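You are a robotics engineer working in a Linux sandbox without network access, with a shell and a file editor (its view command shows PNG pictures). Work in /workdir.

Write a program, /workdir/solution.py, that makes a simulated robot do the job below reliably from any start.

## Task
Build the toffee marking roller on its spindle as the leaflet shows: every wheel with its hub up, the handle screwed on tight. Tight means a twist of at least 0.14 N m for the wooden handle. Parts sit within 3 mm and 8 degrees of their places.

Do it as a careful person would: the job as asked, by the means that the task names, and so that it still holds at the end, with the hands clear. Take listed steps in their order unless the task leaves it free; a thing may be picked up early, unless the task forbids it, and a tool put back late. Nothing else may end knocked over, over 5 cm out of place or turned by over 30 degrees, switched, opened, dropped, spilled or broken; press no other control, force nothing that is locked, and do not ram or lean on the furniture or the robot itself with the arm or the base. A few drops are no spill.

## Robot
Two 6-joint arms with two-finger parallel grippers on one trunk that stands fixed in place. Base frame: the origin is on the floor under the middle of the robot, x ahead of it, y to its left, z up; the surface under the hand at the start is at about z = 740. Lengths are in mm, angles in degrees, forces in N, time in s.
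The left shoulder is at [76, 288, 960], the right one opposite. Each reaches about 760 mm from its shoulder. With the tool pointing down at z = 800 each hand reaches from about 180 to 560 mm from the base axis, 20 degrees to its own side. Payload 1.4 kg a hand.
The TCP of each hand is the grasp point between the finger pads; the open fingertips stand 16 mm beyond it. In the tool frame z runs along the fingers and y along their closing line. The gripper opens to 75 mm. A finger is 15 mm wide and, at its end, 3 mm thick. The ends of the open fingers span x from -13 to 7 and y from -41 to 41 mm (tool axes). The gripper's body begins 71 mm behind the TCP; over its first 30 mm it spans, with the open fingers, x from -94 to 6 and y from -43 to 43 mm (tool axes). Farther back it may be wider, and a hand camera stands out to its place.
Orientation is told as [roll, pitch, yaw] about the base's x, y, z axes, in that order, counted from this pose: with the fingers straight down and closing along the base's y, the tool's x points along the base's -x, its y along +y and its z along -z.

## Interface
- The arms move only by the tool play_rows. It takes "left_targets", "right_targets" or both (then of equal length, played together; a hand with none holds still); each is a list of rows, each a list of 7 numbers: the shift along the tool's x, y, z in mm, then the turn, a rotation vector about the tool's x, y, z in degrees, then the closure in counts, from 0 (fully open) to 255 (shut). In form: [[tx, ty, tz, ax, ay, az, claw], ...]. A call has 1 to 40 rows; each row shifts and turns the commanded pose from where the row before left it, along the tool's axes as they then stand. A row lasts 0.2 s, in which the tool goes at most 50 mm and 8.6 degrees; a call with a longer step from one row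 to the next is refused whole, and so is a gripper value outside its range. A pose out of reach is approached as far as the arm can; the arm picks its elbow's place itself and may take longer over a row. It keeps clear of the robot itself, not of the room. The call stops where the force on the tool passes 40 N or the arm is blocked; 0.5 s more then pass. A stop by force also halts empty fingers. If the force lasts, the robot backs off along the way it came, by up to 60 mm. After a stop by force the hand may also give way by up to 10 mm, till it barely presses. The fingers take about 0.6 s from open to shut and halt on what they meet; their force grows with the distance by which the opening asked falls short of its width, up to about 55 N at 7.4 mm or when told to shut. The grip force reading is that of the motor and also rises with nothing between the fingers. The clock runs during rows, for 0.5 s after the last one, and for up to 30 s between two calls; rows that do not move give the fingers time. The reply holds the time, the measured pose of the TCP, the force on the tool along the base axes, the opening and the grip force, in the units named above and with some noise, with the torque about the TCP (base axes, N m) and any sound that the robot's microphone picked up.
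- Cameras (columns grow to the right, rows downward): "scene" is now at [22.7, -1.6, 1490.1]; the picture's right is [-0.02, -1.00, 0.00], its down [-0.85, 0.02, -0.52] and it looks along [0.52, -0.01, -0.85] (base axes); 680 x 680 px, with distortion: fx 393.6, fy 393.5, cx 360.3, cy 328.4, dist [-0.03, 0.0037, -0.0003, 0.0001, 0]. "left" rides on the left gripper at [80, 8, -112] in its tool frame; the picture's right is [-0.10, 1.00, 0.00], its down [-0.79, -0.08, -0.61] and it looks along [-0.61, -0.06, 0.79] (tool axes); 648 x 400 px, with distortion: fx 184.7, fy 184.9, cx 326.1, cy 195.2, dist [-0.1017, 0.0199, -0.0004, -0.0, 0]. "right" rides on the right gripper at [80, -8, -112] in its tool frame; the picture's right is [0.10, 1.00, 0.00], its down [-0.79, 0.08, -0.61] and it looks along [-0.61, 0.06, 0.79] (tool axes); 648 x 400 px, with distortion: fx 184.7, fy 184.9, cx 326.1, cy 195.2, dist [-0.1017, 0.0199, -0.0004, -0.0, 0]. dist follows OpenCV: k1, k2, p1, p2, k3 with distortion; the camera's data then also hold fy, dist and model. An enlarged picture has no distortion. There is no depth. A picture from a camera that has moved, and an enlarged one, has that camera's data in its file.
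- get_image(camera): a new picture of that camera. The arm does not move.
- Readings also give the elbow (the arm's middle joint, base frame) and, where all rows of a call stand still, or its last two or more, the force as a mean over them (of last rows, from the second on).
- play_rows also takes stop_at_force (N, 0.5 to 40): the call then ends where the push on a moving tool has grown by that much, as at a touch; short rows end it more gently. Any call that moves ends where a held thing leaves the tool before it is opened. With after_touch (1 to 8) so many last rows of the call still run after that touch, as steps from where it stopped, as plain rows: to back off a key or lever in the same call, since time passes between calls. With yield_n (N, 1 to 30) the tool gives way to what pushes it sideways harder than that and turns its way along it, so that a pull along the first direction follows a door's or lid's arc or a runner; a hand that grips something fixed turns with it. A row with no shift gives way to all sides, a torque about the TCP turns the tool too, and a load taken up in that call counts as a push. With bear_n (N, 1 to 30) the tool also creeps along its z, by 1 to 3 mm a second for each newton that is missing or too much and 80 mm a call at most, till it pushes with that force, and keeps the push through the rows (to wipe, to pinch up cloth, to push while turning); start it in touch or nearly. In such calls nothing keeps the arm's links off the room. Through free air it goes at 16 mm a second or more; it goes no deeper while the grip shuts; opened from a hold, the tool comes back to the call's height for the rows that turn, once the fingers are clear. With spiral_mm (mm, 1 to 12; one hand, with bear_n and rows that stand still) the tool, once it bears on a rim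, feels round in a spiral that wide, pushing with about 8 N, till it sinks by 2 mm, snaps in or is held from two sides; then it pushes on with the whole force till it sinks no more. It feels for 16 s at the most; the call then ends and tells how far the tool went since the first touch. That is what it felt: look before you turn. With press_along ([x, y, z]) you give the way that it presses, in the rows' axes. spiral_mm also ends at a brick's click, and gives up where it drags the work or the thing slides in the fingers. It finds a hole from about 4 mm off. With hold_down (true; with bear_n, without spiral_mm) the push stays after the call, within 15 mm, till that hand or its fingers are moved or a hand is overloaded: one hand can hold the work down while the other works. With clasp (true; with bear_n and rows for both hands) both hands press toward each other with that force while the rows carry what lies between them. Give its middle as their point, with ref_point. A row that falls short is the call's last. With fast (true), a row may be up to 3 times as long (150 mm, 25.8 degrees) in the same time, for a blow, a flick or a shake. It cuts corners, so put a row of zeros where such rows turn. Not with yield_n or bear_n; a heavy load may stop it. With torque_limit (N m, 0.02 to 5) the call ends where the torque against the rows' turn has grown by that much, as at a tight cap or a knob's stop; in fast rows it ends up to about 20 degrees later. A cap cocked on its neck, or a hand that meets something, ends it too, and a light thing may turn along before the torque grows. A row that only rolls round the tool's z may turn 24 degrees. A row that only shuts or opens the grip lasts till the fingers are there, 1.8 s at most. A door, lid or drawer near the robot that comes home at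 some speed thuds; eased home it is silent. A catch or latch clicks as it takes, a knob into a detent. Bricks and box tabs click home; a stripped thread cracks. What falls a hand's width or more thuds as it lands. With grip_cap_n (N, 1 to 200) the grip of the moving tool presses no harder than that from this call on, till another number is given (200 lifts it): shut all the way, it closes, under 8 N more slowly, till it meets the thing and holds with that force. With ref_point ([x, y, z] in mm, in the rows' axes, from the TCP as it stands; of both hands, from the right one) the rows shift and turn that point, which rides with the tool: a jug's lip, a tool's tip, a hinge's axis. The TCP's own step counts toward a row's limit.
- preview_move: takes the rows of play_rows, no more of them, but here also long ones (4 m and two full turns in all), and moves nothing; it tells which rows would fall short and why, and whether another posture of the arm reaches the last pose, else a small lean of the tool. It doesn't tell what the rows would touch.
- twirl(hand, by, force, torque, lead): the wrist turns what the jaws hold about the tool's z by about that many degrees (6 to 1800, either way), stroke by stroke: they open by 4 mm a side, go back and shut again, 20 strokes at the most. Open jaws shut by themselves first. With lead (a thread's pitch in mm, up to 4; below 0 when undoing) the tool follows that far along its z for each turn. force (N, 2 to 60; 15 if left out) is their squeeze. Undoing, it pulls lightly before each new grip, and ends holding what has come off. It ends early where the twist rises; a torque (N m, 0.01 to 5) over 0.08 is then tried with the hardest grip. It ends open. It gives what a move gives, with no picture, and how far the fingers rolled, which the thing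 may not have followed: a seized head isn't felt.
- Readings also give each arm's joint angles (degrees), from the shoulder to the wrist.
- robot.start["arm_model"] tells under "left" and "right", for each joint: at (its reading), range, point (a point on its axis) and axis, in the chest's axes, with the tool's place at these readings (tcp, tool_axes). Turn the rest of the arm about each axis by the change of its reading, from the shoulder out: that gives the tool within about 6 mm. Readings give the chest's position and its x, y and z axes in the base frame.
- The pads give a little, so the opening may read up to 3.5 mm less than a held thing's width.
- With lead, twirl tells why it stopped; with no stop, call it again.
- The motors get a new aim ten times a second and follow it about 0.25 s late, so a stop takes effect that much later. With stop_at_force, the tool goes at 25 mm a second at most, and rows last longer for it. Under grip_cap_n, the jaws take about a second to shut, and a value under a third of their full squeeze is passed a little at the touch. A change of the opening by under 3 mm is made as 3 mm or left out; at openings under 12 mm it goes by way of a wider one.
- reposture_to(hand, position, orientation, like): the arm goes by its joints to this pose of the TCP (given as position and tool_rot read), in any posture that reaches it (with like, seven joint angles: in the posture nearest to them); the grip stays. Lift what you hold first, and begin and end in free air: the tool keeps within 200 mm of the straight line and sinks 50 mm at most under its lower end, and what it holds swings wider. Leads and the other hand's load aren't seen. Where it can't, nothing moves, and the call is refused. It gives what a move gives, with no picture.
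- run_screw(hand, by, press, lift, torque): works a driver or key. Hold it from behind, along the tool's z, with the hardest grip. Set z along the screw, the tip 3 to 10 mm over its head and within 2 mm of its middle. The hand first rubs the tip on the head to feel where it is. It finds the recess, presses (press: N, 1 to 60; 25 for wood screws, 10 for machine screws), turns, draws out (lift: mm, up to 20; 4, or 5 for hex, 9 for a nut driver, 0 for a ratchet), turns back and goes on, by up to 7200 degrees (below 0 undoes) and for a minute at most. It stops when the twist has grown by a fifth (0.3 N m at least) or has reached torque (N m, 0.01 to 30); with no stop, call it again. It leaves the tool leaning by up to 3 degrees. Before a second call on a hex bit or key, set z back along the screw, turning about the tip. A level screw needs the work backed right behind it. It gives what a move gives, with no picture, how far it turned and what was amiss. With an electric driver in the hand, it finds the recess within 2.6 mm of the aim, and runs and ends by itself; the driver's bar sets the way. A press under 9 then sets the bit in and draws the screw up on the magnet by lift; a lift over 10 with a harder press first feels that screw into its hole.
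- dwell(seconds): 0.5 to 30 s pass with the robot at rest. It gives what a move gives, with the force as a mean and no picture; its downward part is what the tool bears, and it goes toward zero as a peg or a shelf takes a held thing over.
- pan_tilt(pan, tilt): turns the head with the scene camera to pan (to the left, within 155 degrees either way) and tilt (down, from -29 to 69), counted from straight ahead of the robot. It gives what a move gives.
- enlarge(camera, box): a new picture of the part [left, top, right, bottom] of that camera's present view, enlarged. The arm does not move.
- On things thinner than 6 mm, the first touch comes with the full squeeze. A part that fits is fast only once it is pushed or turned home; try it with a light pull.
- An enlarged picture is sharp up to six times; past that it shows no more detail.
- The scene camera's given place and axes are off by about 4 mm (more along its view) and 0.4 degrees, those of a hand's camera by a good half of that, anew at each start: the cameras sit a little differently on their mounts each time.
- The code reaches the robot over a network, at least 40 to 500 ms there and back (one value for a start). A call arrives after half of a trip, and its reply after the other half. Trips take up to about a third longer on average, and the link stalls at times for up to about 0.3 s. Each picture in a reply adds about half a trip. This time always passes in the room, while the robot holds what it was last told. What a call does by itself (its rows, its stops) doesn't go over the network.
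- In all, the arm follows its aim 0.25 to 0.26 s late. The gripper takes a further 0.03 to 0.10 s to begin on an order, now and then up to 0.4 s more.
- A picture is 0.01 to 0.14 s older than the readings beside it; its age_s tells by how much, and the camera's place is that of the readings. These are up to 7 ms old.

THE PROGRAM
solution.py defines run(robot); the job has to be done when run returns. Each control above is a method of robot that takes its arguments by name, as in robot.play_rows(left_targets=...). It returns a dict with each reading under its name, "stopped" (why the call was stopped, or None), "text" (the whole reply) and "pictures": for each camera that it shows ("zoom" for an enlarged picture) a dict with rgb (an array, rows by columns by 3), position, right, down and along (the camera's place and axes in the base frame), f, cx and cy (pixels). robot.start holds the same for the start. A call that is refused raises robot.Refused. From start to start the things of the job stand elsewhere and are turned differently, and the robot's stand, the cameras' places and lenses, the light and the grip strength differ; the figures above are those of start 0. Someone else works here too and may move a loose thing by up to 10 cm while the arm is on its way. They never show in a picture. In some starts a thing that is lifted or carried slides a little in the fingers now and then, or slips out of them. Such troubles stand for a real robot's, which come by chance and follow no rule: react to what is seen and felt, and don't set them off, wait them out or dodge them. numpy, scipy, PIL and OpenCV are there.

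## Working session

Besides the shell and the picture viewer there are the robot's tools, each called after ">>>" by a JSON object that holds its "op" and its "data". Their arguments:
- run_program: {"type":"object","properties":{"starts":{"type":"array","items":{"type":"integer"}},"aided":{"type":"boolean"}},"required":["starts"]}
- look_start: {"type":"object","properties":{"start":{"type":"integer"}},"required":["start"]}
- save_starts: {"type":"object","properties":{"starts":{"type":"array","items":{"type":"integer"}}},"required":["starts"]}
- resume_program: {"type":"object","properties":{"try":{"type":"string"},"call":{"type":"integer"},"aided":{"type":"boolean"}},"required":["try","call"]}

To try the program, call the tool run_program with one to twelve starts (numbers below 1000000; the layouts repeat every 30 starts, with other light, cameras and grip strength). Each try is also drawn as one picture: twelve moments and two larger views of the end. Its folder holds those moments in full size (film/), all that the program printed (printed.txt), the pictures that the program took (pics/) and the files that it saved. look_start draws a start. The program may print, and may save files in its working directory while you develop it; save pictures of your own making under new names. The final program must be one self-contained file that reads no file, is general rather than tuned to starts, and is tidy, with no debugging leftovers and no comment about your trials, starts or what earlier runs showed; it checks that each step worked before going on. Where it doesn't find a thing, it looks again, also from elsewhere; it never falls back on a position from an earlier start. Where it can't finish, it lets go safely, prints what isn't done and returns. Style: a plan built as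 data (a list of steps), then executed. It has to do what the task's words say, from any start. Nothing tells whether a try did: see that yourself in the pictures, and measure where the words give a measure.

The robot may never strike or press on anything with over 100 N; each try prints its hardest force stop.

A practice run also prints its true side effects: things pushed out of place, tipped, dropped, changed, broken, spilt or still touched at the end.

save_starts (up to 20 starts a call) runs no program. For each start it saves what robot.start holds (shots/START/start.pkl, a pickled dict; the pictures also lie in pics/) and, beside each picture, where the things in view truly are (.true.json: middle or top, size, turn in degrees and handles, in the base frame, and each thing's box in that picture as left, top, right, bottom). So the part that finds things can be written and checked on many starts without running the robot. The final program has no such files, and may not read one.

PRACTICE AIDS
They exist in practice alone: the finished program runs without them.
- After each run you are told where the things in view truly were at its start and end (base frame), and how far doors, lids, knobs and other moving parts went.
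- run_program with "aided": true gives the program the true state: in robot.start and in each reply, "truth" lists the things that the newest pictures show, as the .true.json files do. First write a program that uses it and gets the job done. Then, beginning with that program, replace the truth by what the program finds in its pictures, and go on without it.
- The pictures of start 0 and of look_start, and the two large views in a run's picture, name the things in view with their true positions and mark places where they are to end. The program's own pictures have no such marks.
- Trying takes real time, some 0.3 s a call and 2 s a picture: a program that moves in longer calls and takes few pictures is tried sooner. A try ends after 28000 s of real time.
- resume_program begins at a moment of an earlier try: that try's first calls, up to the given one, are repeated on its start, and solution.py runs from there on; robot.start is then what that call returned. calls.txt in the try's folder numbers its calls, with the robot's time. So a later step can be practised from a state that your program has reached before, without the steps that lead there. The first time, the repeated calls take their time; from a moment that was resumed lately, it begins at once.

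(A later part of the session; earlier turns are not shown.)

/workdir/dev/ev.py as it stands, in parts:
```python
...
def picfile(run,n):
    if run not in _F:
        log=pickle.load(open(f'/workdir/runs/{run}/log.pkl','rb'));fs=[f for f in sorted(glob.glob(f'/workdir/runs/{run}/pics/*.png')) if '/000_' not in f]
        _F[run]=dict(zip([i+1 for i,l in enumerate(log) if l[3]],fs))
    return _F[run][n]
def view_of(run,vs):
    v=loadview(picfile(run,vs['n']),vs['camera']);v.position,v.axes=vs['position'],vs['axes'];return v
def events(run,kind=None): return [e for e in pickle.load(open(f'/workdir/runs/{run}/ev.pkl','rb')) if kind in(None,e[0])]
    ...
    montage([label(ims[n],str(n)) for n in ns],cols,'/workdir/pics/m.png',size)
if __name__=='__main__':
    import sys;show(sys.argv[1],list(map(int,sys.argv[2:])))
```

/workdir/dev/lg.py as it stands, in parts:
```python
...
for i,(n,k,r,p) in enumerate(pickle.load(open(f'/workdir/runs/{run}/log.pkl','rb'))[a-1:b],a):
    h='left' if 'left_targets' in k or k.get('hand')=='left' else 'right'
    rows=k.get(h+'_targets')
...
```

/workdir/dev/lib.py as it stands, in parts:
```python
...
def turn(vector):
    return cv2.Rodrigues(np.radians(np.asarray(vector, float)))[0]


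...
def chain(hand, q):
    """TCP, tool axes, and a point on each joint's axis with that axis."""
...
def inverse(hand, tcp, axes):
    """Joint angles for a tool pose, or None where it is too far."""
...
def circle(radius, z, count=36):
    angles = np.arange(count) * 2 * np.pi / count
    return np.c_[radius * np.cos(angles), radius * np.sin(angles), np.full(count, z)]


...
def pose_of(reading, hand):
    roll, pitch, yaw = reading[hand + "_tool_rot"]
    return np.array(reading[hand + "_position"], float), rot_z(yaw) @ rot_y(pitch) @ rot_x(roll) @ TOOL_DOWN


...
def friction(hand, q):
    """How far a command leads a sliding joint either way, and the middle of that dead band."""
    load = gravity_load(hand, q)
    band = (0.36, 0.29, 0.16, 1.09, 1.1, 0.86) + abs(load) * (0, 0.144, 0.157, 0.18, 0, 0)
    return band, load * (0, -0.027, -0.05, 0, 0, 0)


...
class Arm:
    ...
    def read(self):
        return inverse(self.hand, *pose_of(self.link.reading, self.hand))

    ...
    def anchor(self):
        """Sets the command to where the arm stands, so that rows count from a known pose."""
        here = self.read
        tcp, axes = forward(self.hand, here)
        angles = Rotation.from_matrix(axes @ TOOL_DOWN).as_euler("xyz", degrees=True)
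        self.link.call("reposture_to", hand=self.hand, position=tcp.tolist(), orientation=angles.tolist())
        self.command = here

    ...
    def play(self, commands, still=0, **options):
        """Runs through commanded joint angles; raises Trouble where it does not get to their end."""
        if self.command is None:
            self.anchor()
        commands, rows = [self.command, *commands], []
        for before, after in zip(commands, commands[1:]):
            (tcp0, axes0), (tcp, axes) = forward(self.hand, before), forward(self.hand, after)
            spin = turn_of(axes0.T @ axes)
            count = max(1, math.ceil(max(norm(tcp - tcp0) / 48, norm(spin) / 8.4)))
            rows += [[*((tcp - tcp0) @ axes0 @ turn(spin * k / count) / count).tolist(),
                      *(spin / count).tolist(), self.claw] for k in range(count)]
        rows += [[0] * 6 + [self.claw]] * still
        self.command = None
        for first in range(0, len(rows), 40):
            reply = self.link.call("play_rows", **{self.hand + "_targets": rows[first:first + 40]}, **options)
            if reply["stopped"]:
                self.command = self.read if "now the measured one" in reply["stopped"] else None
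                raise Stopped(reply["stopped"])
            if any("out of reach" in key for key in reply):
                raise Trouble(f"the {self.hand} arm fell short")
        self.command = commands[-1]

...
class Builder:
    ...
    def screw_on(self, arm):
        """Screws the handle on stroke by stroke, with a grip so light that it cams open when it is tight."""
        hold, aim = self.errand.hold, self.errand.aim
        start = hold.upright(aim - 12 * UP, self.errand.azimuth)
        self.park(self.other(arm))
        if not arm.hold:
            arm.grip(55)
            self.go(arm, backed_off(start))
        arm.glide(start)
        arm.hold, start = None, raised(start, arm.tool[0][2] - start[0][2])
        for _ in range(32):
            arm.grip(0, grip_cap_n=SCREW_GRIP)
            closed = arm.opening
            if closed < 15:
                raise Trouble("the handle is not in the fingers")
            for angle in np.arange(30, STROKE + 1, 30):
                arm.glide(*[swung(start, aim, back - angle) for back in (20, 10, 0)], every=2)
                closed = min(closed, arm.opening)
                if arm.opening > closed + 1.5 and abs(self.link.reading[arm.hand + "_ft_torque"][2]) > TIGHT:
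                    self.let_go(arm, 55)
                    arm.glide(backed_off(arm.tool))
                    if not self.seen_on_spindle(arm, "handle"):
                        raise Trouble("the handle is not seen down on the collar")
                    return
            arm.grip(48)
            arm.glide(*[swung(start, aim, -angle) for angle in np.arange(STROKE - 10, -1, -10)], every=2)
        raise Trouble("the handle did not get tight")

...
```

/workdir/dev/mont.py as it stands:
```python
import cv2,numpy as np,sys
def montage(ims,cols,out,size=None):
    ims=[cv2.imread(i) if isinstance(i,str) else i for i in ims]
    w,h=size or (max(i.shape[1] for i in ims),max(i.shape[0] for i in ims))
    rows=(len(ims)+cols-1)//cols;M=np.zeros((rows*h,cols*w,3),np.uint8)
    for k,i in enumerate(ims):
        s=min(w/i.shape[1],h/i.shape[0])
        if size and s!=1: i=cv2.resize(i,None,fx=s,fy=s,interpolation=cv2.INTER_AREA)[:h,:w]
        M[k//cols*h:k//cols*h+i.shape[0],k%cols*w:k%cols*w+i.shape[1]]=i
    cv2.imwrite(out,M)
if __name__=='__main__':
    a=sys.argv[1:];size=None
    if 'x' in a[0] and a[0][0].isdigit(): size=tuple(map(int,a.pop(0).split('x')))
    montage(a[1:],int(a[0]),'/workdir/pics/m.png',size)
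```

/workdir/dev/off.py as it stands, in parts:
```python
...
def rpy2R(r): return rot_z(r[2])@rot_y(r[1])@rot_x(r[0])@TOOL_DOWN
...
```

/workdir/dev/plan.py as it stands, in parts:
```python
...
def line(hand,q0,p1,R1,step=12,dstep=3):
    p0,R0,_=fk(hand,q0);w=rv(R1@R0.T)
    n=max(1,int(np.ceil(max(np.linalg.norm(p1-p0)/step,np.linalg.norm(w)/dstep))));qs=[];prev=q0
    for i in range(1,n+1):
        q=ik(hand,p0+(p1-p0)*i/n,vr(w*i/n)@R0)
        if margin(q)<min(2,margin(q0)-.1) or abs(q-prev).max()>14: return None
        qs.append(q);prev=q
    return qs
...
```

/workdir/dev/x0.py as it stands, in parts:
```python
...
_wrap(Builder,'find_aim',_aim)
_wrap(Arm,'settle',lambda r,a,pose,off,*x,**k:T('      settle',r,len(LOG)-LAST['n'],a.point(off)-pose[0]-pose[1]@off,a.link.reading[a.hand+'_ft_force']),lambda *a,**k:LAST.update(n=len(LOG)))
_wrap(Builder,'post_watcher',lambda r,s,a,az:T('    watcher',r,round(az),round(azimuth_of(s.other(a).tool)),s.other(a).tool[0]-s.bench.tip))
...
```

>>> {"op": "run_program", "data": {"starts": [1,7,12,16], "aided": true}}

```text
start 1: the program ran to its end; ended at 1132 s after 801 calls; force stops 0; side effects: none; picture: runs/020_start1/film.png
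truly, at the start (base frame, mm): brass marking wheel middle [344.0, -163.0, 747.0], turned 127.0 degrees; long red spacer middle [511.0, -250.0, 753.0], turned -136.0 degrees; brass marking wheel middle [444.0, -154.0, 747.0], turned -138.0 degrees; short blue spacer middle [679.0, -297.0, 747.0], turned -149.0 degrees; brass marking wheel middle [555.0, 132.0, 747.0], turned -131.0 degrees; short blue spacer middle [365.0, -268.0, 747.0], turned -108.0 degrees; brass marking wheel middle [452.0, 34.0, 747.0], turned 57.0 degrees; long red spacer middle [464.0, -333.0, 753.0], turned -137.0 degrees; brass marking wheel middle [472.0, 324.0, 747.0], turned 118.0 degrees; steel collar middle [441.0, -282.0, 745.0], turned -4.0 degrees; wooden handle middle [607.0, -78.0, 752.0], turned -101.0 degrees; roller spindle middle [530.0, -50.0, 881.0], turned -90.0 degrees
truly, at the end (base frame, mm): brass marking wheel middle [530.0, -50.0, 937.0], turned 97.0 degrees; long red spacer middle [530.0, -50.0, 861.0], turned -146.0 degrees; brass marking wheel middle [530.0, -50.0, 841.0], turned -130.0 degrees; short blue spacer middle [530.0, -50.0, 895.0], turned -119.0 degrees; brass marking wheel middle [530.0, -50.0, 909.0], turned -155.0 degrees; short blue spacer middle [530.0, -50.0, 923.0], turned -27.0 degrees; brass marking wheel middle [530.0, -50.0, 881.0], turned 81.0 degrees; long red spacer middle [530.0, -50.0, 957.0], turned -46.0 degrees; brass marking wheel middle [530.0, -50.0, 977.0], turned 72.0 degrees; steel collar middle [530.0, -50.0, 989.0], turned 40.0 degrees; wooden handle middle [530.0, -50.0, 1037.0], turned -110.0 degrees
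[191] the marking wheel did not go down the rod
[345] the short blue spacer did not go down the rod
[571] the steel collar did not line up with the rod
The roller is built.

start 7: the program ran to its end; ended at 1239 s after 640 calls; force stops 0; side effects: none; picture: runs/020_start7/film.png
truly, at the start (base frame, mm): brass marking wheel middle [460.0, 107.0, 747.0], turned 29.0 degrees; long red spacer middle [608.0, -81.0, 753.0], turned 27.0 degrees; brass marking wheel middle [414.0, 283.0, 747.0], turned 91.0 degrees; short blue spacer middle [377.0, 176.0, 747.0], turned -121.0 degrees; brass marking wheel middle [534.0, -164.0, 747.0], turned 113.0 degrees; short blue spacer middle [547.0, -276.0, 747.0], turned -73.0 degrees; brass marking wheel middle [623.0, 25.0, 747.0], turned 10.0 degrees; long red spacer middle [465.0, -173.0, 753.0], turned -75.0 degrees; brass marking wheel middle [408.0, -16.0, 747.0], turned 44.0 degrees; steel collar middle [464.0, -319.0, 745.0], turned 152.0 degrees; wooden handle middle [579.0, -359.0, 752.0], turned 73.0 degrees; roller spindle middle [530.0, -50.0, 881.0], turned -90.0 degrees
truly, at the end (base frame, mm): brass marking wheel middle [530.0, -50.0, 881.0], turned 14.0 degrees; long red spacer middle [530.0, -50.0, 957.0], turned 36.0 degrees; brass marking wheel middle [530.0, -50.0, 937.0], turned 61.0 degrees; short blue spacer middle [530.0, -50.0, 895.0], turned -154.0 degrees; brass marking wheel middle [530.0, -50.0, 909.0], turned 136.0 degrees; short blue spacer middle [530.0, -50.0, 923.0], turned -44.0 degrees; brass marking wheel middle [530.0, -50.0, 977.0], turned 23.0 degrees; long red spacer middle [530.0, -50.0, 861.0], turned -67.0 degrees; brass marking wheel middle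 [530.0, -50.0, 841.0], turned 28.0 degrees; steel collar middle [530.0, -50.0, 989.0], turned 180.0 degrees; wooden handle middle [530.0, -50.0, 1037.0], turned -108.0 degrees
The roller is built.

start 12: the program ran to its end; ended at 1393 s after 869 calls; force stops 0; side effects: none; picture: runs/020_start12/film.png
truly, at the start (base frame, mm): brass marking wheel middle [646.0, 49.0, 747.0], turned 15.0 degrees; long red spacer middle [607.0, -236.0, 753.0], turned 83.0 degrees; brass marking wheel middle [363.0, 146.0, 747.0], turned 58.0 degrees; brass marking wheel middle [553.0, 162.0, 747.0], turned 29.0 degrees; short blue spacer middle [492.0, 85.0, 747.0], turned -86.0 degrees; brass marking wheel middle [521.0, 294.0, 747.0], turned 160.0 degrees; long red spacer middle [343.0, -87.0, 753.0], turned 101.0 degrees; brass marking wheel middle [414.0, -98.0, 747.0], turned 122.0 degrees; steel collar middle [591.0, -186.0, 745.0], turned -21.0 degrees; wooden handle middle [511.0, -173.0, 752.0], turned 86.0 degrees; roller spindle middle [530.0, -50.0, 881.0], turned -90.0 degrees
truly, at the end (base frame, mm): brass marking wheel middle [530.0, -50.0, 977.0], turned -2.0 degrees; long red spacer middle [530.0, -50.0, 957.0], turned 39.0 degrees; brass marking wheel middle [530.0, -50.0, 841.0], turned 24.0 degrees; brass marking wheel middle [530.0, -50.0, 937.0], turned -3.0 degrees; short blue spacer middle [530.0, -50.0, 895.0], turned -104.0 degrees; brass marking wheel middle [530.0, -50.0, 909.0], turned 118.0 degrees; long red spacer middle [530.0, -50.0, 861.0], turned 96.0 degrees; brass marking wheel middle [530.0, -50.0, 881.0], turned 119.0 degrees; steel collar middle [530.0, -50.0, 989.0], turned 7.0 degrees; wooden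 handle middle [530.0, -50.0, 1037.0], turned -109.0 degrees
[328] the fingers did not get around the short blue spacer
[381] the fingers did not get around the short blue spacer
[562] the fingers did not get around the long red spacer
The roller is built.

start 16: the program ran to its end; ended at 1048 s after 682 calls; force stops 0; side effects: none; picture: runs/020_start16/film.png
truly, at the start (base frame, mm): brass marking wheel middle [573.0, -129.0, 747.0], turned -147.0 degrees; long red spacer middle [412.0, -219.0, 753.0], turned 145.0 degrees; brass marking wheel middle [539.0, 222.0, 747.0], turned 71.0 degrees; short blue spacer middle [461.0, 98.0, 747.0], turned 165.0 degrees; brass marking wheel middle [423.0, 178.0, 747.0], turned 105.0 degrees; short blue spacer middle [650.0, -159.0, 747.0], turned -53.0 degrees; brass marking wheel middle [443.0, 284.0, 747.0], turned -111.0 degrees; long red spacer middle [479.0, -105.0, 753.0], turned 157.0 degrees; brass marking wheel middle [479.0, -2.0, 747.0], turned 21.0 degrees; steel collar middle [407.0, -82.0, 745.0], turned -53.0 degrees; wooden handle middle [421.0, -278.0, 752.0], turned -18.0 degrees; roller spindle middle [580.0, 0.0, 881.0], turned -90.0 degrees
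truly, at the end (base frame, mm): brass marking wheel middle [580.0, 0.0, 977.0], turned -136.0 degrees; long red spacer middle [580.0, 0.0, 957.0], turned -178.0 degrees; brass marking wheel middle [580.0, 0.0, 937.0], turned 41.0 degrees; short blue spacer middle [580.0, 0.0, 895.0], turned 160.0 degrees; brass marking wheel middle [581.0, 0.0, 841.0], turned 79.0 degrees; brass marking wheel middle [580.0, 0.0, 881.0], turned -140.0 degrees; long red spacer middle [580.0, 0.0, 861.0], turned 161.0 degrees; brass marking wheel middle [580.0, 0.0, 909.0], turned 30.0 degrees; steel collar middle [580.0, 0.0, 989.0], turned -33.0 degrees; wooden handle middle [580.0, 0.0, 1037.0], turned 178.0 degrees
The roller is built.
```

```bash
ls /workdir/runs | tail -5
```

```text
019_start0
020_start1
020_start12
020_start16
020_start7
```

```bash
cd /workdir/runs; show(){ awk -v a=$2 -v b=$3 '{n=$1;gsub(/[][]/,"",n); if(n+0>=a && n+0<=b) print}' $1/trace.txt | cut -c1-160; }; show 020_start1 165 215; echo; show 020_start1 325 346; echo; show 020_start1 520 600
```

```text
[165]       settle True 2 [-0.1 -1.2  1.6] [-1.7, -1.2, 1.0]
[166]     look wheel 1 0.58 fit-pred [1.1 1.3 1.2] corner-place [-0.1 -1.4  6.8] 
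[168]     picked 22.8 [10.1  0.  21. ] 44.5
[170]     watcher ['right', 'left'] 28 -67 [-41.5  83.3  64.7]
[171]       side right wheel [-0.8  1.5 -0.2] score 0.54 seen 0.83
[171]       side right rod [-3.9 -0.3 -0.5] score 0.89 seen 0.28
[172]       side left wheel [ 1.   2.5 -0.2] score 0.59 seen 0.80
[172]       side left rod [-8.  -0.   0.9] score 0.57 seen 0.31
[172]     aim [-6.6 -7.3  0. ] foot-aim [ 2.   8.2 15.2] tilt 43.7 TRUE [-4.  5. 15.] 1
[178]       settle True 5 [-1.   0.9 -0.1] [-0.5, -0.5, -1.1]
[179]       side right wheel [-0.5 -0.2 -0.7] score 0.53 seen 0.84
[179]       side right rod [-3.4 -0.  -0.5] score 0.93 seen 0.20
[180]       side left wheel [ 1.   0.6 -0.4] score 0.49 seen 0.64
[180]       side left rod [-8.5  0.   0.2] score 0.58 seen 0.31
[180]     aim [-7.  -7.6  0. ] foot-aim [-0.6  1.2  5.7] tilt 43.2 TRUE [-7. -3.  5.] 1
[183]       settle True 3 [-0.9  1.6 -0.5] [-3.9, -0.9, -2.2]
[184]       side right wheel [-0.5  0.1 -0.6] score 0.46 seen 0.83
[184]       side right rod [-2.7 -0.  -0.5] score 0.93 seen 0.20
[185]       side left wheel [1.  1.1 0.1] score 0.56 seen 0.64
[185]       side left rod [-8.6  0.   0. ] score 0.64 seen 0.31
[185]     aim [-7.4 -7.1  0. ] foot-aim [-0.5  1.   5.6] tilt 43.3 TRUE [-7. -3.  5.] 1
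[190]       settle False 5 [3.2 2.  5.4] [-1.7, -0.8, -2.0]
[191]   TROUBLE in slide_on the marking wheel did not go down the rod
[191] TROUBLE the marking wheel did not go down the rod
[191]   get_clear left 75.0 [-41.4  83.4 334.1] False
[192]   get_clear right 22.8 [-11.9  -9.4 266.7] True
[193] MOUNT wheel
[196]     watcher ['right', 'left'] 48 -46 [-69.4  62.4  61.4]
[197]       side right wheel [-1.1  0.2 -0.4] score 0.51 seen 0.84
[197]       side right rod [-3.1 -0.1 -0.6] score 0.75 seen 0.31
[198]       side left wheel [3.  1.2 0. ] score 0.62 seen 0.80
[198]       side left rod [ 0.3  0.  -0. ] score 0.65 seen 0.31
[198]     aim [-0.4 -3.5  0. ] foot-aim [-1.5  4.1 16. ] tilt 43.4 TRUE [-1.  4. 16.] 1
[205]       settle True 6 [-0.3  1.  -1.2] [-2.4, -0.3, -3.0]
[206]       side right wheel [-1.3 -0.2 -0.3] score 0.52 seen 0.87
[206]       side right rod [-2.1 -0.  -0.5] score 0.82 seen 0.22
[207]       side left wheel [ 2.8  0.6 -0.6] score 0.57 seen 0.63
[207]       side left rod [ 0.4 -0.   0.3] score 0.74 seen 0.31
[207]     aim [-1.  -2.5  0. ] foot-aim [ 0.3 -0.   4.6] tilt 42.7 TRUE [1. 0. 4.] 0
[212]       settle True 5 [-0.7 -0.3 -2.3] [-3.5, -1.5, -3.4]

[337]       settle True 12 [-0.4  0.3  0.7] [-3.6, -3.0, -3.0]
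[338]       side right blue [-1.1  0.  -0.4] score 0.49 seen 0.71
[338]       side right rod [-0.2 -0.  -0.5] score 0.83 seen 0.26
[339]       side left blue [ 3.3 -0.8 -0.1] score 0.81 seen 0.37
[339]       side left rod [-9.1  0.   0.1] score 0.58 seen 0.34
[339]     aim [-11.1  -5.4   0. ] foot-aim [-0.9  0.4  6.7] tilt 44.1 TRUE [-9. -4.  5.] 1
[344]       settle False 5 [3.2 1.  7. ] [-2.8, -1.5, -2.2]
[345]   TROUBLE in slide_on the short blue spacer did not go down the rod
[345] TROUBLE the short blue spacer did not go down the rod
[345]   get_clear left 75.0 [-41.9  83.4 334.3] False
[346]   get_clear right 21.8 [-13.5  -7.6 270. ] True

[523]     watcher ['right', 'left'] 29 -66 [-44.8  80.6  63. ]
[524]       side right collar [-0.7 -0.  -0. ] score 0.64 seen 0.83
[524]       side right rod [ 0.1  0.  -0.6] score 0.87 seen 0.18
[525]       side left collar [2.9 0.1 0.9] score 0.65 seen 0.60
[525]       side left rod [ 0.2 -0.  -0.2] score 0.54 seen 0.17
[525]     aim [-2.6 -0.6  0. ] foot-aim [ 3.3  2.  19.7] tilt 45.2 TRUE [ 3.   2.  18.5] 1
[535]       settle True 9 [1.7 0.8 2.2] [-7.1, -2.9, -4.5]
[536]       side right collar [-1.  -0.  -0.3] score 0.72 seen 0.83
[536]       side right rod [-2.  -0.  -0.6] score 0.78 seen 0.15
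[537]       side left collar [ 3.1  1.1 -0. ] score 0.53 seen 0.40
[537]       side left rod [ 0.1 -0.1 -0.2] score 0.55 seen 0.17
[537]     aim [-2.1 -2.5  0. ] foot-aim [1.3 2.6 8.2] tilt 45.4 TRUE [2.  2.  8.5] 0
[541]       settle True 4 [1.3 1.4 3.3] [-4.6, -2.3, -4.3]
[542]       side right collar [-0.6 -0.3 -0.6] score 0.67 seen 0.83
[542]       side right rod [-2.4  0.1 -0.5] score 0.77 seen 0.16
[543]       side left collar [ 2.1 -0.8  0.3] score 0.52 seen 0.44
[543]       side left rod [ 0.  -0.1 -0.4] score 0.55 seen 0.17
[543]     aim [-1.1 -2.7  0. ] foot-aim [0.2 1.7 9. ] tilt 45.9 TRUE [1.  2.  7.5] 1
[552]       settle True 9 [0.4 0.8 0.8] [-5.3, -2.5, -4.9]
[553]       side right collar [-1.   0.2 -0.4] score 0.51 seen 0.82
[553]       side right rod [-2.9 -0.  -0.4] score 0.72 seen 0.14
[554]       side left collar [ 2.4  0.9 -0.7] score 0.47 seen 0.40
[554]       side left rod [-0.2 -0.1 -0.6] score 0.51 seen 0.17
[554]     aim [-1.5 -3.2  0. ] foot-aim [0.9 1.3 7.1] tilt 45.8 TRUE [1.  1.  7.5] 1
[569]       settle False 15 [1.6 0.5 2.6] [-5.3, -2.2, -4.0]
[570]       side right collar [-0.6 -0.4 -0.4] score 0.56 seen 0.83
[570]       side right rod [-3.   0.1 -0.5] score 0.78 seen 0.15
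[571]       side left collar [ 1.7 -0.6 -0.6] score 0.48 seen 0.43
[571]       side left rod [-7.4 -0.   3. ] score 0.35 seen 0.18
[571]     aim [ 1.3 -2.   0. ] foot-aim [-1.2 -0.7  8.2] tilt 45.8 TRUE [1.  1.  7.5] 1
[571]   TROUBLE in engage the steel collar did not line up with the rod
[571] TROUBLE the steel collar did not line up with the rod
[571]   get_clear left 75.0 [-41.8  82.1 335.5] False
[572]   get_clear right 30.2 [ -5.5  -5.9 296.2] True
[573] MOUNT collar
[576]     watcher ['right', 'left'] 49 -46 [-70.   61.4  60.8]
[577]       side right collar [-1.1  0.2 -0.6] score 0.52 seen 0.83
[577]       side right rod [-1.9 -0.1 -0.1] score 0.75 seen 0.18
[578]       side left collar [ 2.8  0.8 -1.1] score 0.63 seen 0.62
[578]       side left rod [-0.5  0.1 -0.2] score 0.59 seen 0.17
[578]     aim [-1.4 -3.2  0. ] foot-aim [ 1.8  5.1 18.9] tilt 45.1 TRUE [ 2.   5.  18.5] 0
[594]       settle False 15 [0.6 1.8 9.4] [-5.7, -1.6, -3.2]
[595]       side right collar [-1.2 -0.2 -0.1] score 0.65 seen 0.83
[595]       side right rod [-1.   0.  -0.4] score 0.71 seen 0.18
[596]       side left collar [ 2.2  0.2 -0.5] score 0.68 seen 0.62
[596]       side left rod [-0.5 -0.1 -0.1] score 0.71 seen 0.17
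[596]     aim [-1.8 -1.9  0. ] foot-aim [ 0.9  0.5 15.2] tilt 44.7 TRUE [ 1.   0.  14.5] 1
[599]       settle True 3 [ 0.6  0.4 -1.4] [-3.5, -1.3, -2.2]
```

```bash
cd /workdir/runs; show(){ awk -v a=$2 -v b=$3 '{n=$1;gsub(/[][]/,"",n); if(n+0>=a && n+0<=b) print}' $1/trace.txt | cut -c1-160; }; show 020_start12 0 70 | grep -v bearings; show 020_start12 275 420 | grep -v side; show 020_start12 505 590 | grep -v side
```

```text
[7]   stand scene 0.86 [531.3 -49.7 736. ] [ 0.   0.2 -0.1]
[10]   scan scene ['wheel 0', 'wheel 1', 'wheel 2', 'wheel 3', 'wheel 4', 'red 5', 'blue 6'] missing ['red', 'blue', 'collar', 'handle']
[11]   scan scene ['handle 7~', 'wheel 1', 'red 5', 'red 8', 'collar 9'] missing ['blue']
[12]   scan scene ['handle 7~', 'wheel 4', 'red 8', 'blue 6', 'collar 9'] missing ['blue']
[13]   scan scene ['wheel 3', 'wheel 2', 'wheel 4', 'blue 6'] missing ['blue']
[14]   scan scene ['handle 7~', 'red 8', 'collar 9'] missing ['blue']
[15]   scan scene ['handle 7~', 'wheel 1', 'wheel 4', 'red 5', 'red 8', 'blue 6', 'collar 9'] missing ['blue']
[16]   scan scene ['wheel 0', 'wheel 2', 'wheel 3', 'blue 6'] missing ['blue']
[17]   scan scene ['handle 7~', 'red 8', 'collar 9'] missing ['blue']
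[20]   fingers left True [ 0.  -0.  -0.1 -1.1 -1.3  0. ]
[31]   stand left 0.78 [528.2 -46.3 736.9] [-0.   0.3  0.2]
[35]   fingers right True [ 0.   0.   0.   0.3 -0.2 -2.6]
[48]   stand right 0.85 [528.4 -46.8 739.9] [0.5 0.2 0.2]
[52]   scan left ['red 10', 'blue 11'] missing []
[52] MOUNT wheel
[52]   pick wheel 0 [360.  146.8 740. ] right az 56 tilt 45 lean 0 along 0 merit 38
[55]     look wheel 0 0.49 fit-pred [-1.1  1.7  5.1] corner-place [-2.4 -0.7 41.8] 
[57]     look wheel 0 0.50 fit-pred [0.2 0.1 2.3] corner-place [-0.2  0.4 19.8] 
[60]       settle True 3 [1.8 0.1 1.4] [-1.2, 0.0, 0.5]
[63]       settle True 3 [ 1.1 -1.   1.4] [0.3, -1.7, 0.7]
[64]     look wheel 0 0.52 fit-pred [ 2.  -1.5  2.2] corner-place [ 0.5 -0.5  6.1] 
[66]     picked 22.1 [10.3  0.  20.2] 44.4
[69]     watcher ['right', 'left'] 28 -67 [-43.9  81.8  65.5]
[70]       side right wheel [-0.9  1.1 -0.6] score 0.59 seen 0.83
[70]       side right rod [-1.4  0.  -0.6] score 0.78 seen 0.31
[277]       settle True 5 [-0.6 -0.   1.3] [-5.1, 4.3, -4.5]
[279]     aim [0.2 3.6 0. ] foot-aim [-0.3 -0.2  7.8] tilt 48.3 TRUE [0. 0. 4.] 0
[284]       settle True 5 [-0.9 -0.  -1.9] [-0.4, 0.4, -0.2]
[290]     seated True
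[290]   DONE wheel 413.0
[290] MOUNT blue
[290]   pick blue 11 [649.5 -64.4 740. ] right az 46 tilt 40 lean 0 along 0 merit 35
[293]     look blue 11 0.61 fit-pred [-1.   7.7 -3.7] corner-place [ 4.9 -3.8 39.9] 
[295]     look blue 11 0.57 fit-pred [ 2.4  3.5 -1.4] corner-place [ 3.6 -0.5 24.5] 
[298]       settle True 3 [9.7 3.1 9.5] [-5.6, -2.1, 1.2]
[301]       settle True 3 [4.6 1.5 7. ] [-7.4, -2.8, 0.8]
[302]     look blue 11 0.52 fit-pred [ 2.9  4.7 -3.4] corner-place [4.2 0.6 9.5] 
[315]       settle True 13 [ 7.   2.3 10.2] [-9.9, -3.0, 0.9]
[316]     look blue 11 0.51 fit-pred [ 2.7  3.9 -3.2] corner-place [ 6.6  1.7 12.6] 
[327]       settle True 11 [4.  1.8 6.9] [-7.0, -3.4, 0.6]
[328]     look blue 11 0.52 fit-pred [ 2.3  2.6 -2. ] corner-place [3.6 1.4 9.1] 
[328]   TROUBLE in pick the fingers did not get around the short blue spacer
[328] TROUBLE the fingers did not get around the short blue spacer
[328]   get_clear left 49.6 [-63.6  53.6 210.3] False
[329]   get_clear right 37.1 [119.5 -10.4  25.1] False
[334]   scan scene ['wheel 3', 'wheel 4'] missing []
[335]   scan scene ['handle 7~', 'red 10', 'collar 9'] missing []
[335] MOUNT blue
[335]   pick blue 11 [648.8 -58.2 740. ] right az 62 tilt 45 lean 0 along 0 merit 27
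[338]     look blue 11 0.58 fit-pred [ 2.1 -1.3 -1.6] corner-place [ 4.3  1.1 41.6] 
[340]     look blue 11 0.57 fit-pred [ 2.5  0.5 -0.7] corner-place [-0.5  0.3 20.5] 
[343]       settle True 3 [-0.3  1.3  1.4] [-5.5, -0.9, -1.0]
[348]       settle True 5 [ 9.   2.9 13.7] [-6.4, -0.9, 1.0]
[349]     look blue 11 0.55 fit-pred [ 0.9  1.5 -0.8] corner-place [ 8.9  2.7 15.8] 
[364]       settle False 15 [2.7 1.4 5.7] [-6.0, -1.7, 0.3]
[365]     look blue 11 0.63 fit-pred [0.7 1.4 0.5] corner-place [2.6 1.3 7.7] 
[380]       settle False 15 [ 6.9  2.9 11.9] [-5.1, 0.1, 0.7]
[381]     look blue 11 0.61 fit-pred [ 0.4  1.5 -0.4] corner-place [ 6.9  2.8 13.9] 
[381]   TROUBLE in pick the fingers did not get around the short blue spacer
[381] TROUBLE the fingers did not get around the short blue spacer
[381]   get_clear left 54.6 [-269.4  280.3  492.6] False
[382]   get_clear right 37.1 [124.1 -10.9  29.2] False
[386]   scan scene ['wheel 3', 'wheel 4'] missing []
[387]   scan scene ['handle 7~', 'red 10', 'collar 9'] missing []
[387] MOUNT blue
[387]   pick blue 11 [650.1 -57.6 740. ] right az 46 tilt 40 lean 0 along 0 merit 35
[390]     look blue 11 0.60 fit-pred [ 1.  -1.7 -1.6] corner-place [-0.   2.7 41.1] 
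[392]     look blue 11 0.50 fit-pred [ 2.6 -0.5 -2. ] corner-place [-1.5  1.8 13.3] 
[396]       settle True 4 [ 7.3  5.1 10.5] [-6.3, -2.5, 0.3]
[405]       settle True 9 [4.5 2.7 6.6] [-8.0, -3.0, 1.4]
[406]     look blue 11 0.51 fit-pred [ 1.6 -0.  -1.2] corner-place [4.3 2.6 8.7] 
[514]       settle False 15 [10.8 -0.6 12. ] [-4.3, 1.2, -0.6]
[529]       settle False 15 [ 8.  -0.5  8.9] [-6.0, 1.3, -1.0]
[530]     look red 10 0.70 fit-pred [5.5 0.9 0.4] corner-place [ 6.2 -0.6 11. ] 
[545]       settle False 15 [10.3 -0.6 12.1] [-6.2, 1.4, 0.7]
[546]     look red 10 0.66 fit-pred [6.3 0.8 0.4] corner-place [ 8.8 -0.8 14.1] 
[561]       settle False 15 [15.1 -0.8 17.8] [-6.5, 0.8, 1.8]
[562]     look red 10 0.65 fit-pred [ 9.9  0.1 -0.1] corner-place [ 5.3 -0.8 19.8] 
[562]   TROUBLE in pick the fingers did not get around the long red spacer
[562] TROUBLE the fingers did not get around the long red spacer
[562]   get_clear left 49.6 [-66.5  51.5 236.9] False
[563]   get_clear right 36.6 [  91.8 -194.5   35.3] False
[568]   scan scene ['wheel 4'] missing []
[569]   scan scene ['handle 7~', 'red 10', 'collar 9'] missing []
[569] MOUNT red
[569]   pick red 10 [ 620.3 -237.5  740. ] right az 62 tilt 45 lean 0 along 0 merit 37
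[572]     look red 10 0.61 fit-pred [ 1.2 -0.2 -1.2] corner-place [ 1.7  2.1 41.6] 
[574]     look red 10 0.70 fit-pred [-0.1 -0.5 -0.6] corner-place [ 0.9  0.6 15.9] 
[577]       settle True 3 [5.4 0.7 5.8] [-6.2, 1.8, 1.1]
[584]       settle True 7 [3.6 0.1 3.8] [-6.6, 1.3, 0.6]
[585]     look red 10 0.76 fit-pred [0.1 0.5 0. ] corner-place [3.6 0.  5.8] 
```

```bash
cd /workdir/dev; python3 ev.py 020_start1 172 180 198 339 525 571; cat > lg2.py <<'E'
from off import *
import sys
def replay(run):
    """per call: hand, command q, reading q"""
    log=pickle.load(open(f'/workdir/runs/{run}/log.pkl','rb'));cmd={};out=[]
    for i,(c,k,r,p) in enumerate(log):
        if c=='reposture_to':
            cmd[k['hand']]=(np.array(k['position']),rpy2R(k['orientation']))
        if c=='play_rows':
            h='left' if 'left_targets' in k else 'right';P,R=cmd[h];q0=inverse(h,P,R)
            for row in k[h+'_targets']: P=P+R@row[:3];R=R@turn(row[3:6])
            if r['stopped'] or any('out of reach' in a for a in r): P,R=pose_of(r,h)
            cmd[h]=P,R;out.append((i+1,h,inverse(h,P,R),inverse(h,*pose_of(r,h)),r,len(k[h+'_targets'])))
    return out
if __name__=='__main__':
    last={}
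    for n,h,c,q,r,m in replay(sys.argv[1]):
        if int(sys.argv[2])<=n<=int(sys.argv[3]):
            band,mid=friction(h,q);print(n,h[0],m,'lead',c-q,'strain',np.round((c-q-mid)/band,1),'dq',q-last[h],r[h+'_ft_force'])
        last[h]=q
E
python3 lg2.py 020_start12 292 320 | sed 's/  */ /g'
```

```text
292 r 16 lead [0.4 0.22 1.24 0.08 1.1 0.91] strain [1.1 0.3 1.5 0.1 1. 1.1] dq [ 7.54 66.6 -57.73 6.67 23.49 5.26] [-8.1, -3.2, 0.5]
294 r 4 lead [ 0.4 -2.26 2.43 -2.06 0.95 0.86] strain [ 1.1 -0.9 2.7 -1.7 0.9 1. ] dq [ 0.47 0.04 3.83 -4.71 0.44 0.44] [7.6, 1.6, -0.5]
296 r 3 lead [ 0.3 -0.98 2.18 -2.05 0.47 0.79] strain [ 0.8 -0.3 2.5 -1.7 0.4 0.9] dq [ 0.09 -0.07 2.42 -2.87 -0.08 0.14] [4.6, 1.1, 1.1]
297 r 3 lead [ 0.17 0.86 0.31 -0.23 0.53 0.42] strain [ 0.5 0.6 0.6 -0.2 0.5 0.5] dq [-0.04 1.26 -0.23 -0.21 -0.14 -0.12] [-10.0, -4.1, 0.9]
298 r 1 lead [ 0.09 0.11 2.14 -0.26 0.28 0.22] strain [ 0.2 0.2 2.4 -0.2 0.3 0.3] dq [ 0.02 0.17 -2.11 0.04 0.05 0.04] [-5.6, -2.1, 1.2]
299 r 3 lead [ 0.11 0.13 2.52 -0.23 0.3 0.23] strain [ 0.3 0.2 2.8 -0.2 0.3 0.3] dq [-0.02 -0.02 0.06 -0.04 -0.01 -0.02] [2.4, 0.2, 1.2]
300 r 3 lead [ 0.08 0.08 1.85 -0.26 0.31 0.79] strain [ 0.2 0.2 2.1 -0.2 0.3 0.9] dq [ 0.02 0.05 1.91 0.03 -0.02 0.04] [1.7, -0.6, -0.4]
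301 r 1 lead [ 0.07 0.16 0.9 -0.31 0.25 0.29] strain [ 0.2 0.2 1.2 -0.2 0.2 0.3] dq [ 0.01 -0.08 -0.87 0.05 0.06 -0.03] [-7.4, -2.8, 0.8]
303 r 3 lead [ 0.04 0.13 1.91 -1.55 0.17 0.97] strain [ 0.1 0.2 2.2 -1.2 0.2 1.1] dq [ 0.03 0.03 -0.06 -0.01 0.08 0.1 ] [-3.9, -1.4, 1.1]
304 r 3 lead [ 0.03 0.12 2.63 -1.78 0.17 0.71] strain [ 0.1 0.2 2.9 -1.4 0.2 0.8] dq [ 0.01 0.01 0.09 -0.11 0. 0.45] [0.7, -1.4, 1.5]
305 r 3 lead [ 0.07 0.04 3.08 -2.11 0.25 0.41] strain [ 0.2 0.2 3.4 -1.7 0.2 0.5] dq [-0.03 0.08 -0.11 0.06 -0.08 -0.11] [1.8, -1.0, 1.6]
306 r 3 lead [ 0.41 0.01 2.55 -0.52 1.17 0.33] strain [ 1.1 0.2 2.8 -0.4 1.1 0.4] dq [ 0.05 0.03 0.14 0.08 0.22 -0.03] [-2.8, -1.5, 1.1]
307 r 3 lead [ 0.11 0.02 2.42 -0.38 0.38 0.29] strain [ 0.3 0.2 2.7 -0.3 0.3 0.3] dq [ 0.01 -0.01 0.06 -0.06 0.01 0.01] [-5.2, -2.6, 2.1]
308 r 3 lead [ 0.11 0.06 2.37 -0.33 0.37 0.29] strain [ 0.3 0.2 2.7 -0.3 0.3 0.3] dq [ 0. -0.04 0.09 -0.04 0. 0. ] [1.9, 0.0, 2.1]
309 r 3 lead [ 0.11 -0.14 2.84 -0.66 0.44 0.33] strain [ 0.3 0.1 3.1 -0.5 0.4 0.4] dq [-0. 0.2 -0.39 0.33 -0.06 -0.04] [1.0, 0.2, 1.3]
310 r 3 lead [ 0.09 -0.05 2.18 -0.29 0.37 0.29] strain [ 0.3 0.1 2.5 -0.2 0.3 0.3] dq [ 0.02 -0.09 0.24 -0.15 0.01 0.02] [-9.2, -3.7, 2.0]
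311 r 3 lead [ 0.07 -0.03 2.34 -0.25 0.33 -0.84] strain [ 0.2 0.1 2.6 -0.2 0.3 -1. ] dq [ 0.02 -0.02 0.04 -0.04 0.05 -0.05] [-1.1, 0.6, 1.4]
312 r 3 lead [ 0.07 -0.01 2.29 -0.18 0.32 -0.98] strain [ 0.2 0.2 2.6 -0.1 0.3 -1.1] dq [ 0. -0.02 0.09 -0.07 0. 0. ] [-1.6, -1.4, 1.3]
313 r 3 lead [ 0.08 -0. 2.31 -0.14 0.33 -0.66] strain [ 0.2 0.2 2.6 -0.1 0.3 -0.8] dq [-0.01 -0.01 0.05 -0.03 -0. -0.46] [-1.2, 0.0, 1.3]
314 r 3 lead [ 0.08 -0.09 1.83 -0.23 0.35 0.56] strain [ 0.2 0.1 2.1 -0.2 0.3 0.7] dq [ 0. 0.09 0.5 0.08 -0.02 0.12] [-1.5, -0.4, 1.2]
315 r 1 lead [ 0.07 -0.12 1.76 -0.36 0.31 0.26] strain [ 0.2 0.1 2. -0.3 0.3 0.3] dq [ 0.01 0.04 -1.72 0.14 0.02 -0. ] [-9.9, -3.0, 0.9]
317 r 3 lead [ 0.04 -0.04 1.94 -1.12 0.29 0.58] strain [ 0.1 0.1 2.2 -0.9 0.3 0.7] dq [ 0.03 -0.09 0.33 -0.25 0.02 0.47] [3.6, 0.0, 0.4]
318 r 3 lead [ 0.07 -0.13 1.85 -0.59 0.33 -0.57] strain [ 0.2 0.1 2.1 -0.5 0.3 -0.7] dq [-0.03 0.1 0.97 0.16 -0.04 -0.14] [0.7, 1.1, 0.9]
319 r 3 lead [ 0.09 -0.13 2.1 -1.29 0.35 -0.29] strain [ 0.2 0.1 2.4 -1. 0.3 -0.3] dq [-0.02 -0.01 0.06 -0.05 -0.01 -0.02] [-3.0, -0.9, 1.7]
320 r 3 lead [ 0.04 -0.22 2.21 -0.64 0.28 -0.3 ] strain [ 0.1 0.1 2.5 -0.5 0.3 -0.3] dq [ 0.05 0.09 -0.22 0.21 0.06 0.01] [-1.0, -0.9, 0.5]
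```

View /workdir/pics/m.png

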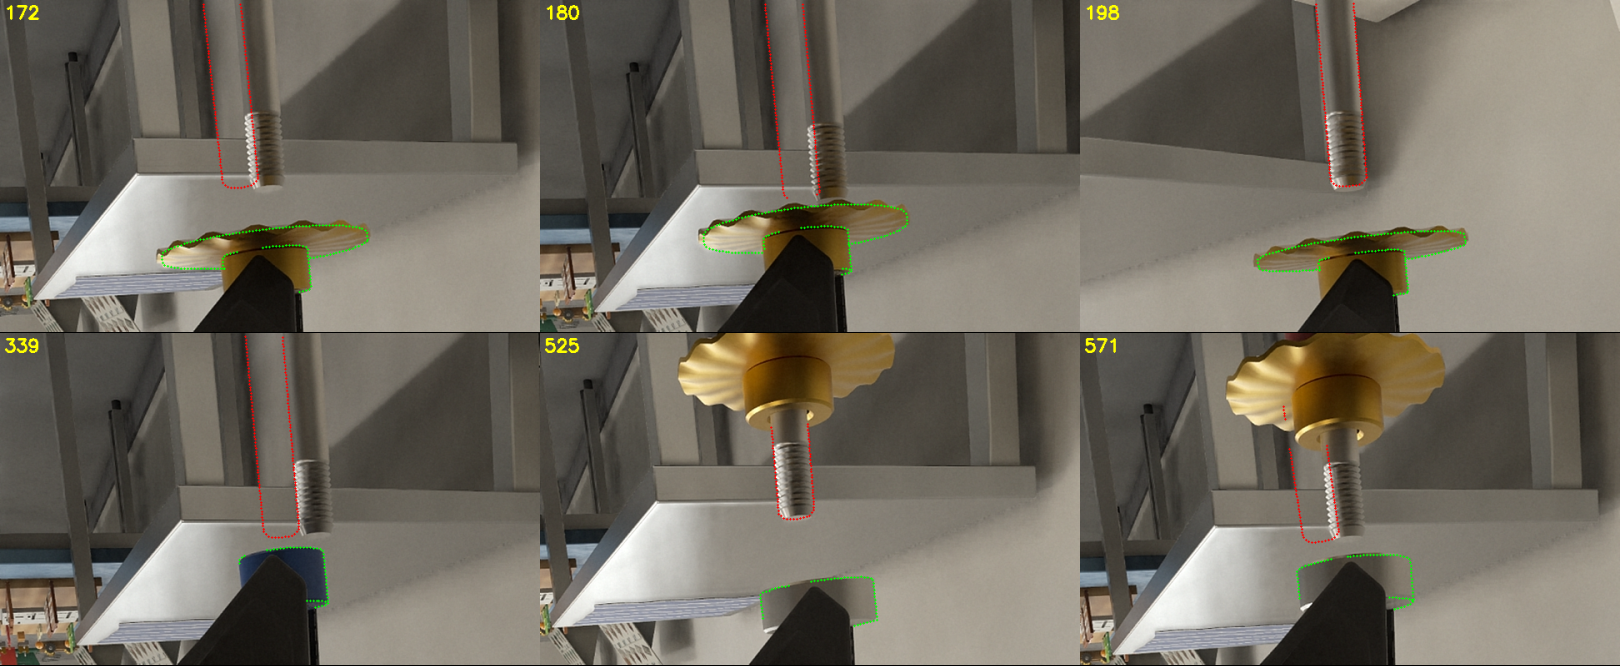

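```bash
cd /workdir/dev; cat > lg3.py <<'E'
from lg2 import *
import matplotlib;matplotlib.use('Agg');import matplotlib.pyplot as plt
def taus(run,hand):
    N,L,TA,Q=[],[],[],[]
    for n,h,c,q,r,m in replay(run):
        if h!=hand or c is None: continue
        tcp,ax,pts,ja=chain(h,q);F=np.array(r[h+'_ft_force']);M=np.array(r[h+'_ft_torque'])
        N.append(n);L.append(c-q);TA.append(np.cross(ja,tcp-pts)@F/1000+ja@M);Q.append(q)
    return map(np.array,(N,L,TA,Q))
if __name__=='__main__':
    runs=sys.argv[1:];fig,A=plt.subplots(len(runs)*2,6,figsize=(20,5*len(runs)))
    for k,run in enumerate(runs):
        N,L,TA,Q=taus(run,'right')
        for j in range(6):
            A[2*k,j].scatter(L[:,j],TA[:,j],c=N,s=5);A[2*k,j].grid()
            K=np.polyfit(L[:,j],TA[:,j],1)[0];A[2*k,j].set_title(f'{run} j{j+1} {K:.2f}')
            A[2*k+1,j].scatter(N,L[:,j]-TA[:,j]/K,c=Q[:,2],s=5);A[2*k+1,j].grid()
    plt.tight_layout();plt.savefig('/workdir/pics/m.png',dpi=80)
E
python3 lg3.py 020_start12 020_start1 2>&1 | tail -3
```

```text
    import matplotlib;matplotlib.use('Agg');import matplotlib.pyplot as plt
    ^^^^^^^^^^^^^^^^^
ModuleNotFoundError: No module named 'matplotlib'
```

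View /workdir/pics/m.png

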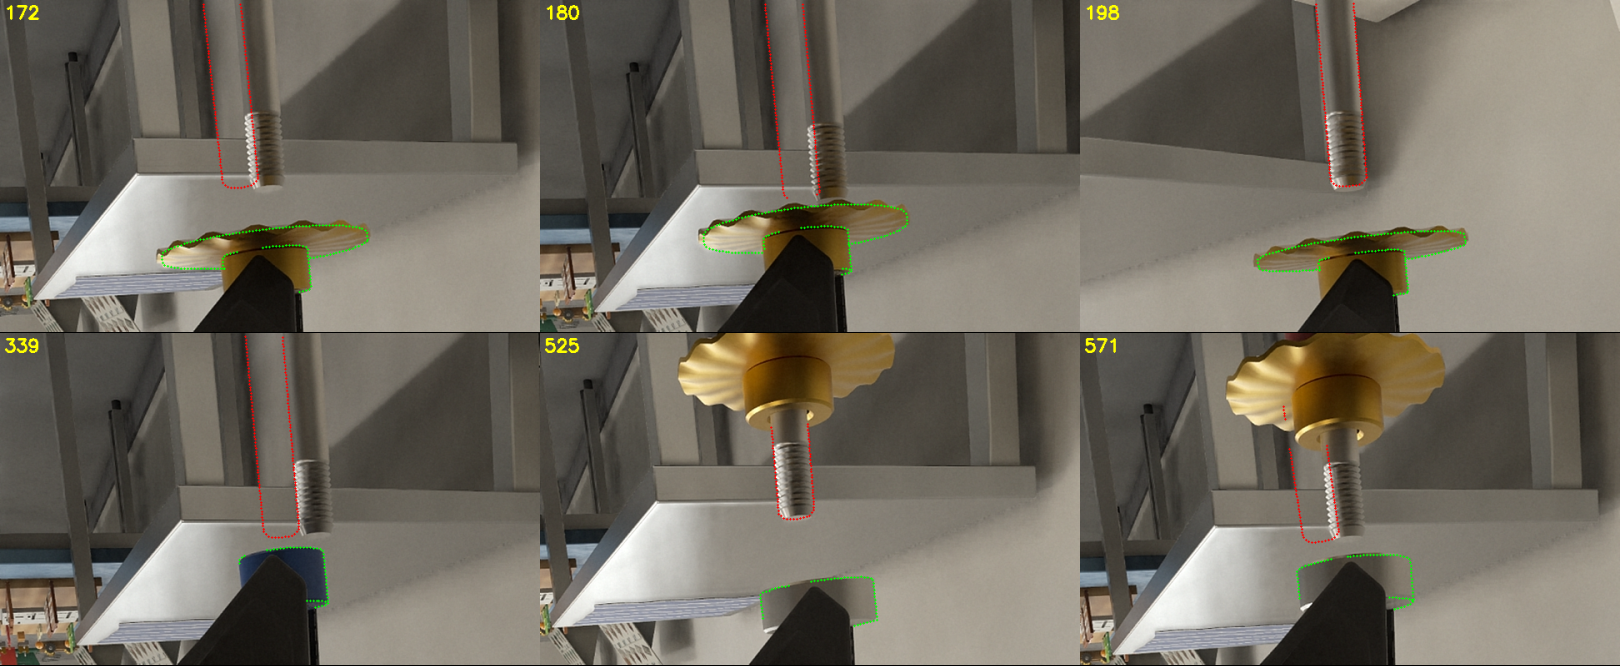

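```bash
cd /workdir/dev; cat > plot.py <<'E'
import cv2,numpy as np
def scatter(x,y,c=None,title='',size=(330,250)):
    w,h=size;im=np.full((h,w,3),255,np.uint8);x,y=np.asarray(x,float),np.asarray(y,float)
    (x0,x1),(y0,y1)=(np.percentile(v,[.3,99.7])+np.array([-1,1])*(.05*np.ptp(v)+1e-6) for v in(x,y))
    X=lambda v:int(35+(v-x0)/(x1-x0)*(w-40));Y=lambda v:int(h-18-(v-y0)/(y1-y0)*(h-36))
    def ticks(a,b):
        s=10**np.floor(np.log10((b-a)/2.5));s*=[k for k in(1,2,5,10) if (b-a)/(s*k)<8][0];return np.arange(np.ceil(a/s),b/s)*s
    for t in ticks(x0,x1): cv2.line(im,(X(t),16),(X(t),h-18),(220,)*3);cv2.putText(im,f'{t:g}',(X(t)-8,h-4),0,.35,(0,0,0))
    for t in ticks(y0,y1): cv2.line(im,(35,Y(t)),(w,Y(t)),(220,)*3);cv2.putText(im,f'{t:.3g}',(1,Y(t)+3),0,.35,(0,0,0))
    c=np.zeros(len(x)) if c is None else np.asarray(c,float);col=cv2.applyColorMap(((c-c.min())/(np.ptp(c)+1e-9)*255).astype(np.uint8)[:,None],cv2.COLORMAP_JET)[:,0]
    for a,b,k in zip(x,y,col): cv2.circle(im,(X(a),Y(b)),2,tuple(map(int,k)),-1)
    cv2.putText(im,title,(38,12),0,.42,(0,0,0));return im
E
python3 - <<'E'
s=open('lg3.py').read()
s=s.replace("import matplotlib;matplotlib.use('Agg');import matplotlib.pyplot as plt","from plot import *")
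s=s[:s.index("if __name__")]+'''if __name__=='__main__':
    ims=[]
    for run in sys.argv[1:]:
        N,L,TA,Q=taus(run,'right');K=[np.polyfit(L[:,j],TA[:,j],1)[0] for j in range(6)]
        ims+=[scatter(L[:,j],TA[:,j],N,f'{run} j{j+1} tau/lead {K[j]:.2f}') for j in range(5)]
        ims+=[scatter(N,L[:,j]-TA[:,j]/K[j],Q[:,2],'resid vs call, col=j3') for j in range(5)]
    montage(ims,5,'/workdir/pics/m.png')
'''
open('lg3.py','w').write(s)
E
python3 lg3.py 020_start12 020_start1
```

```text
(no output)
```

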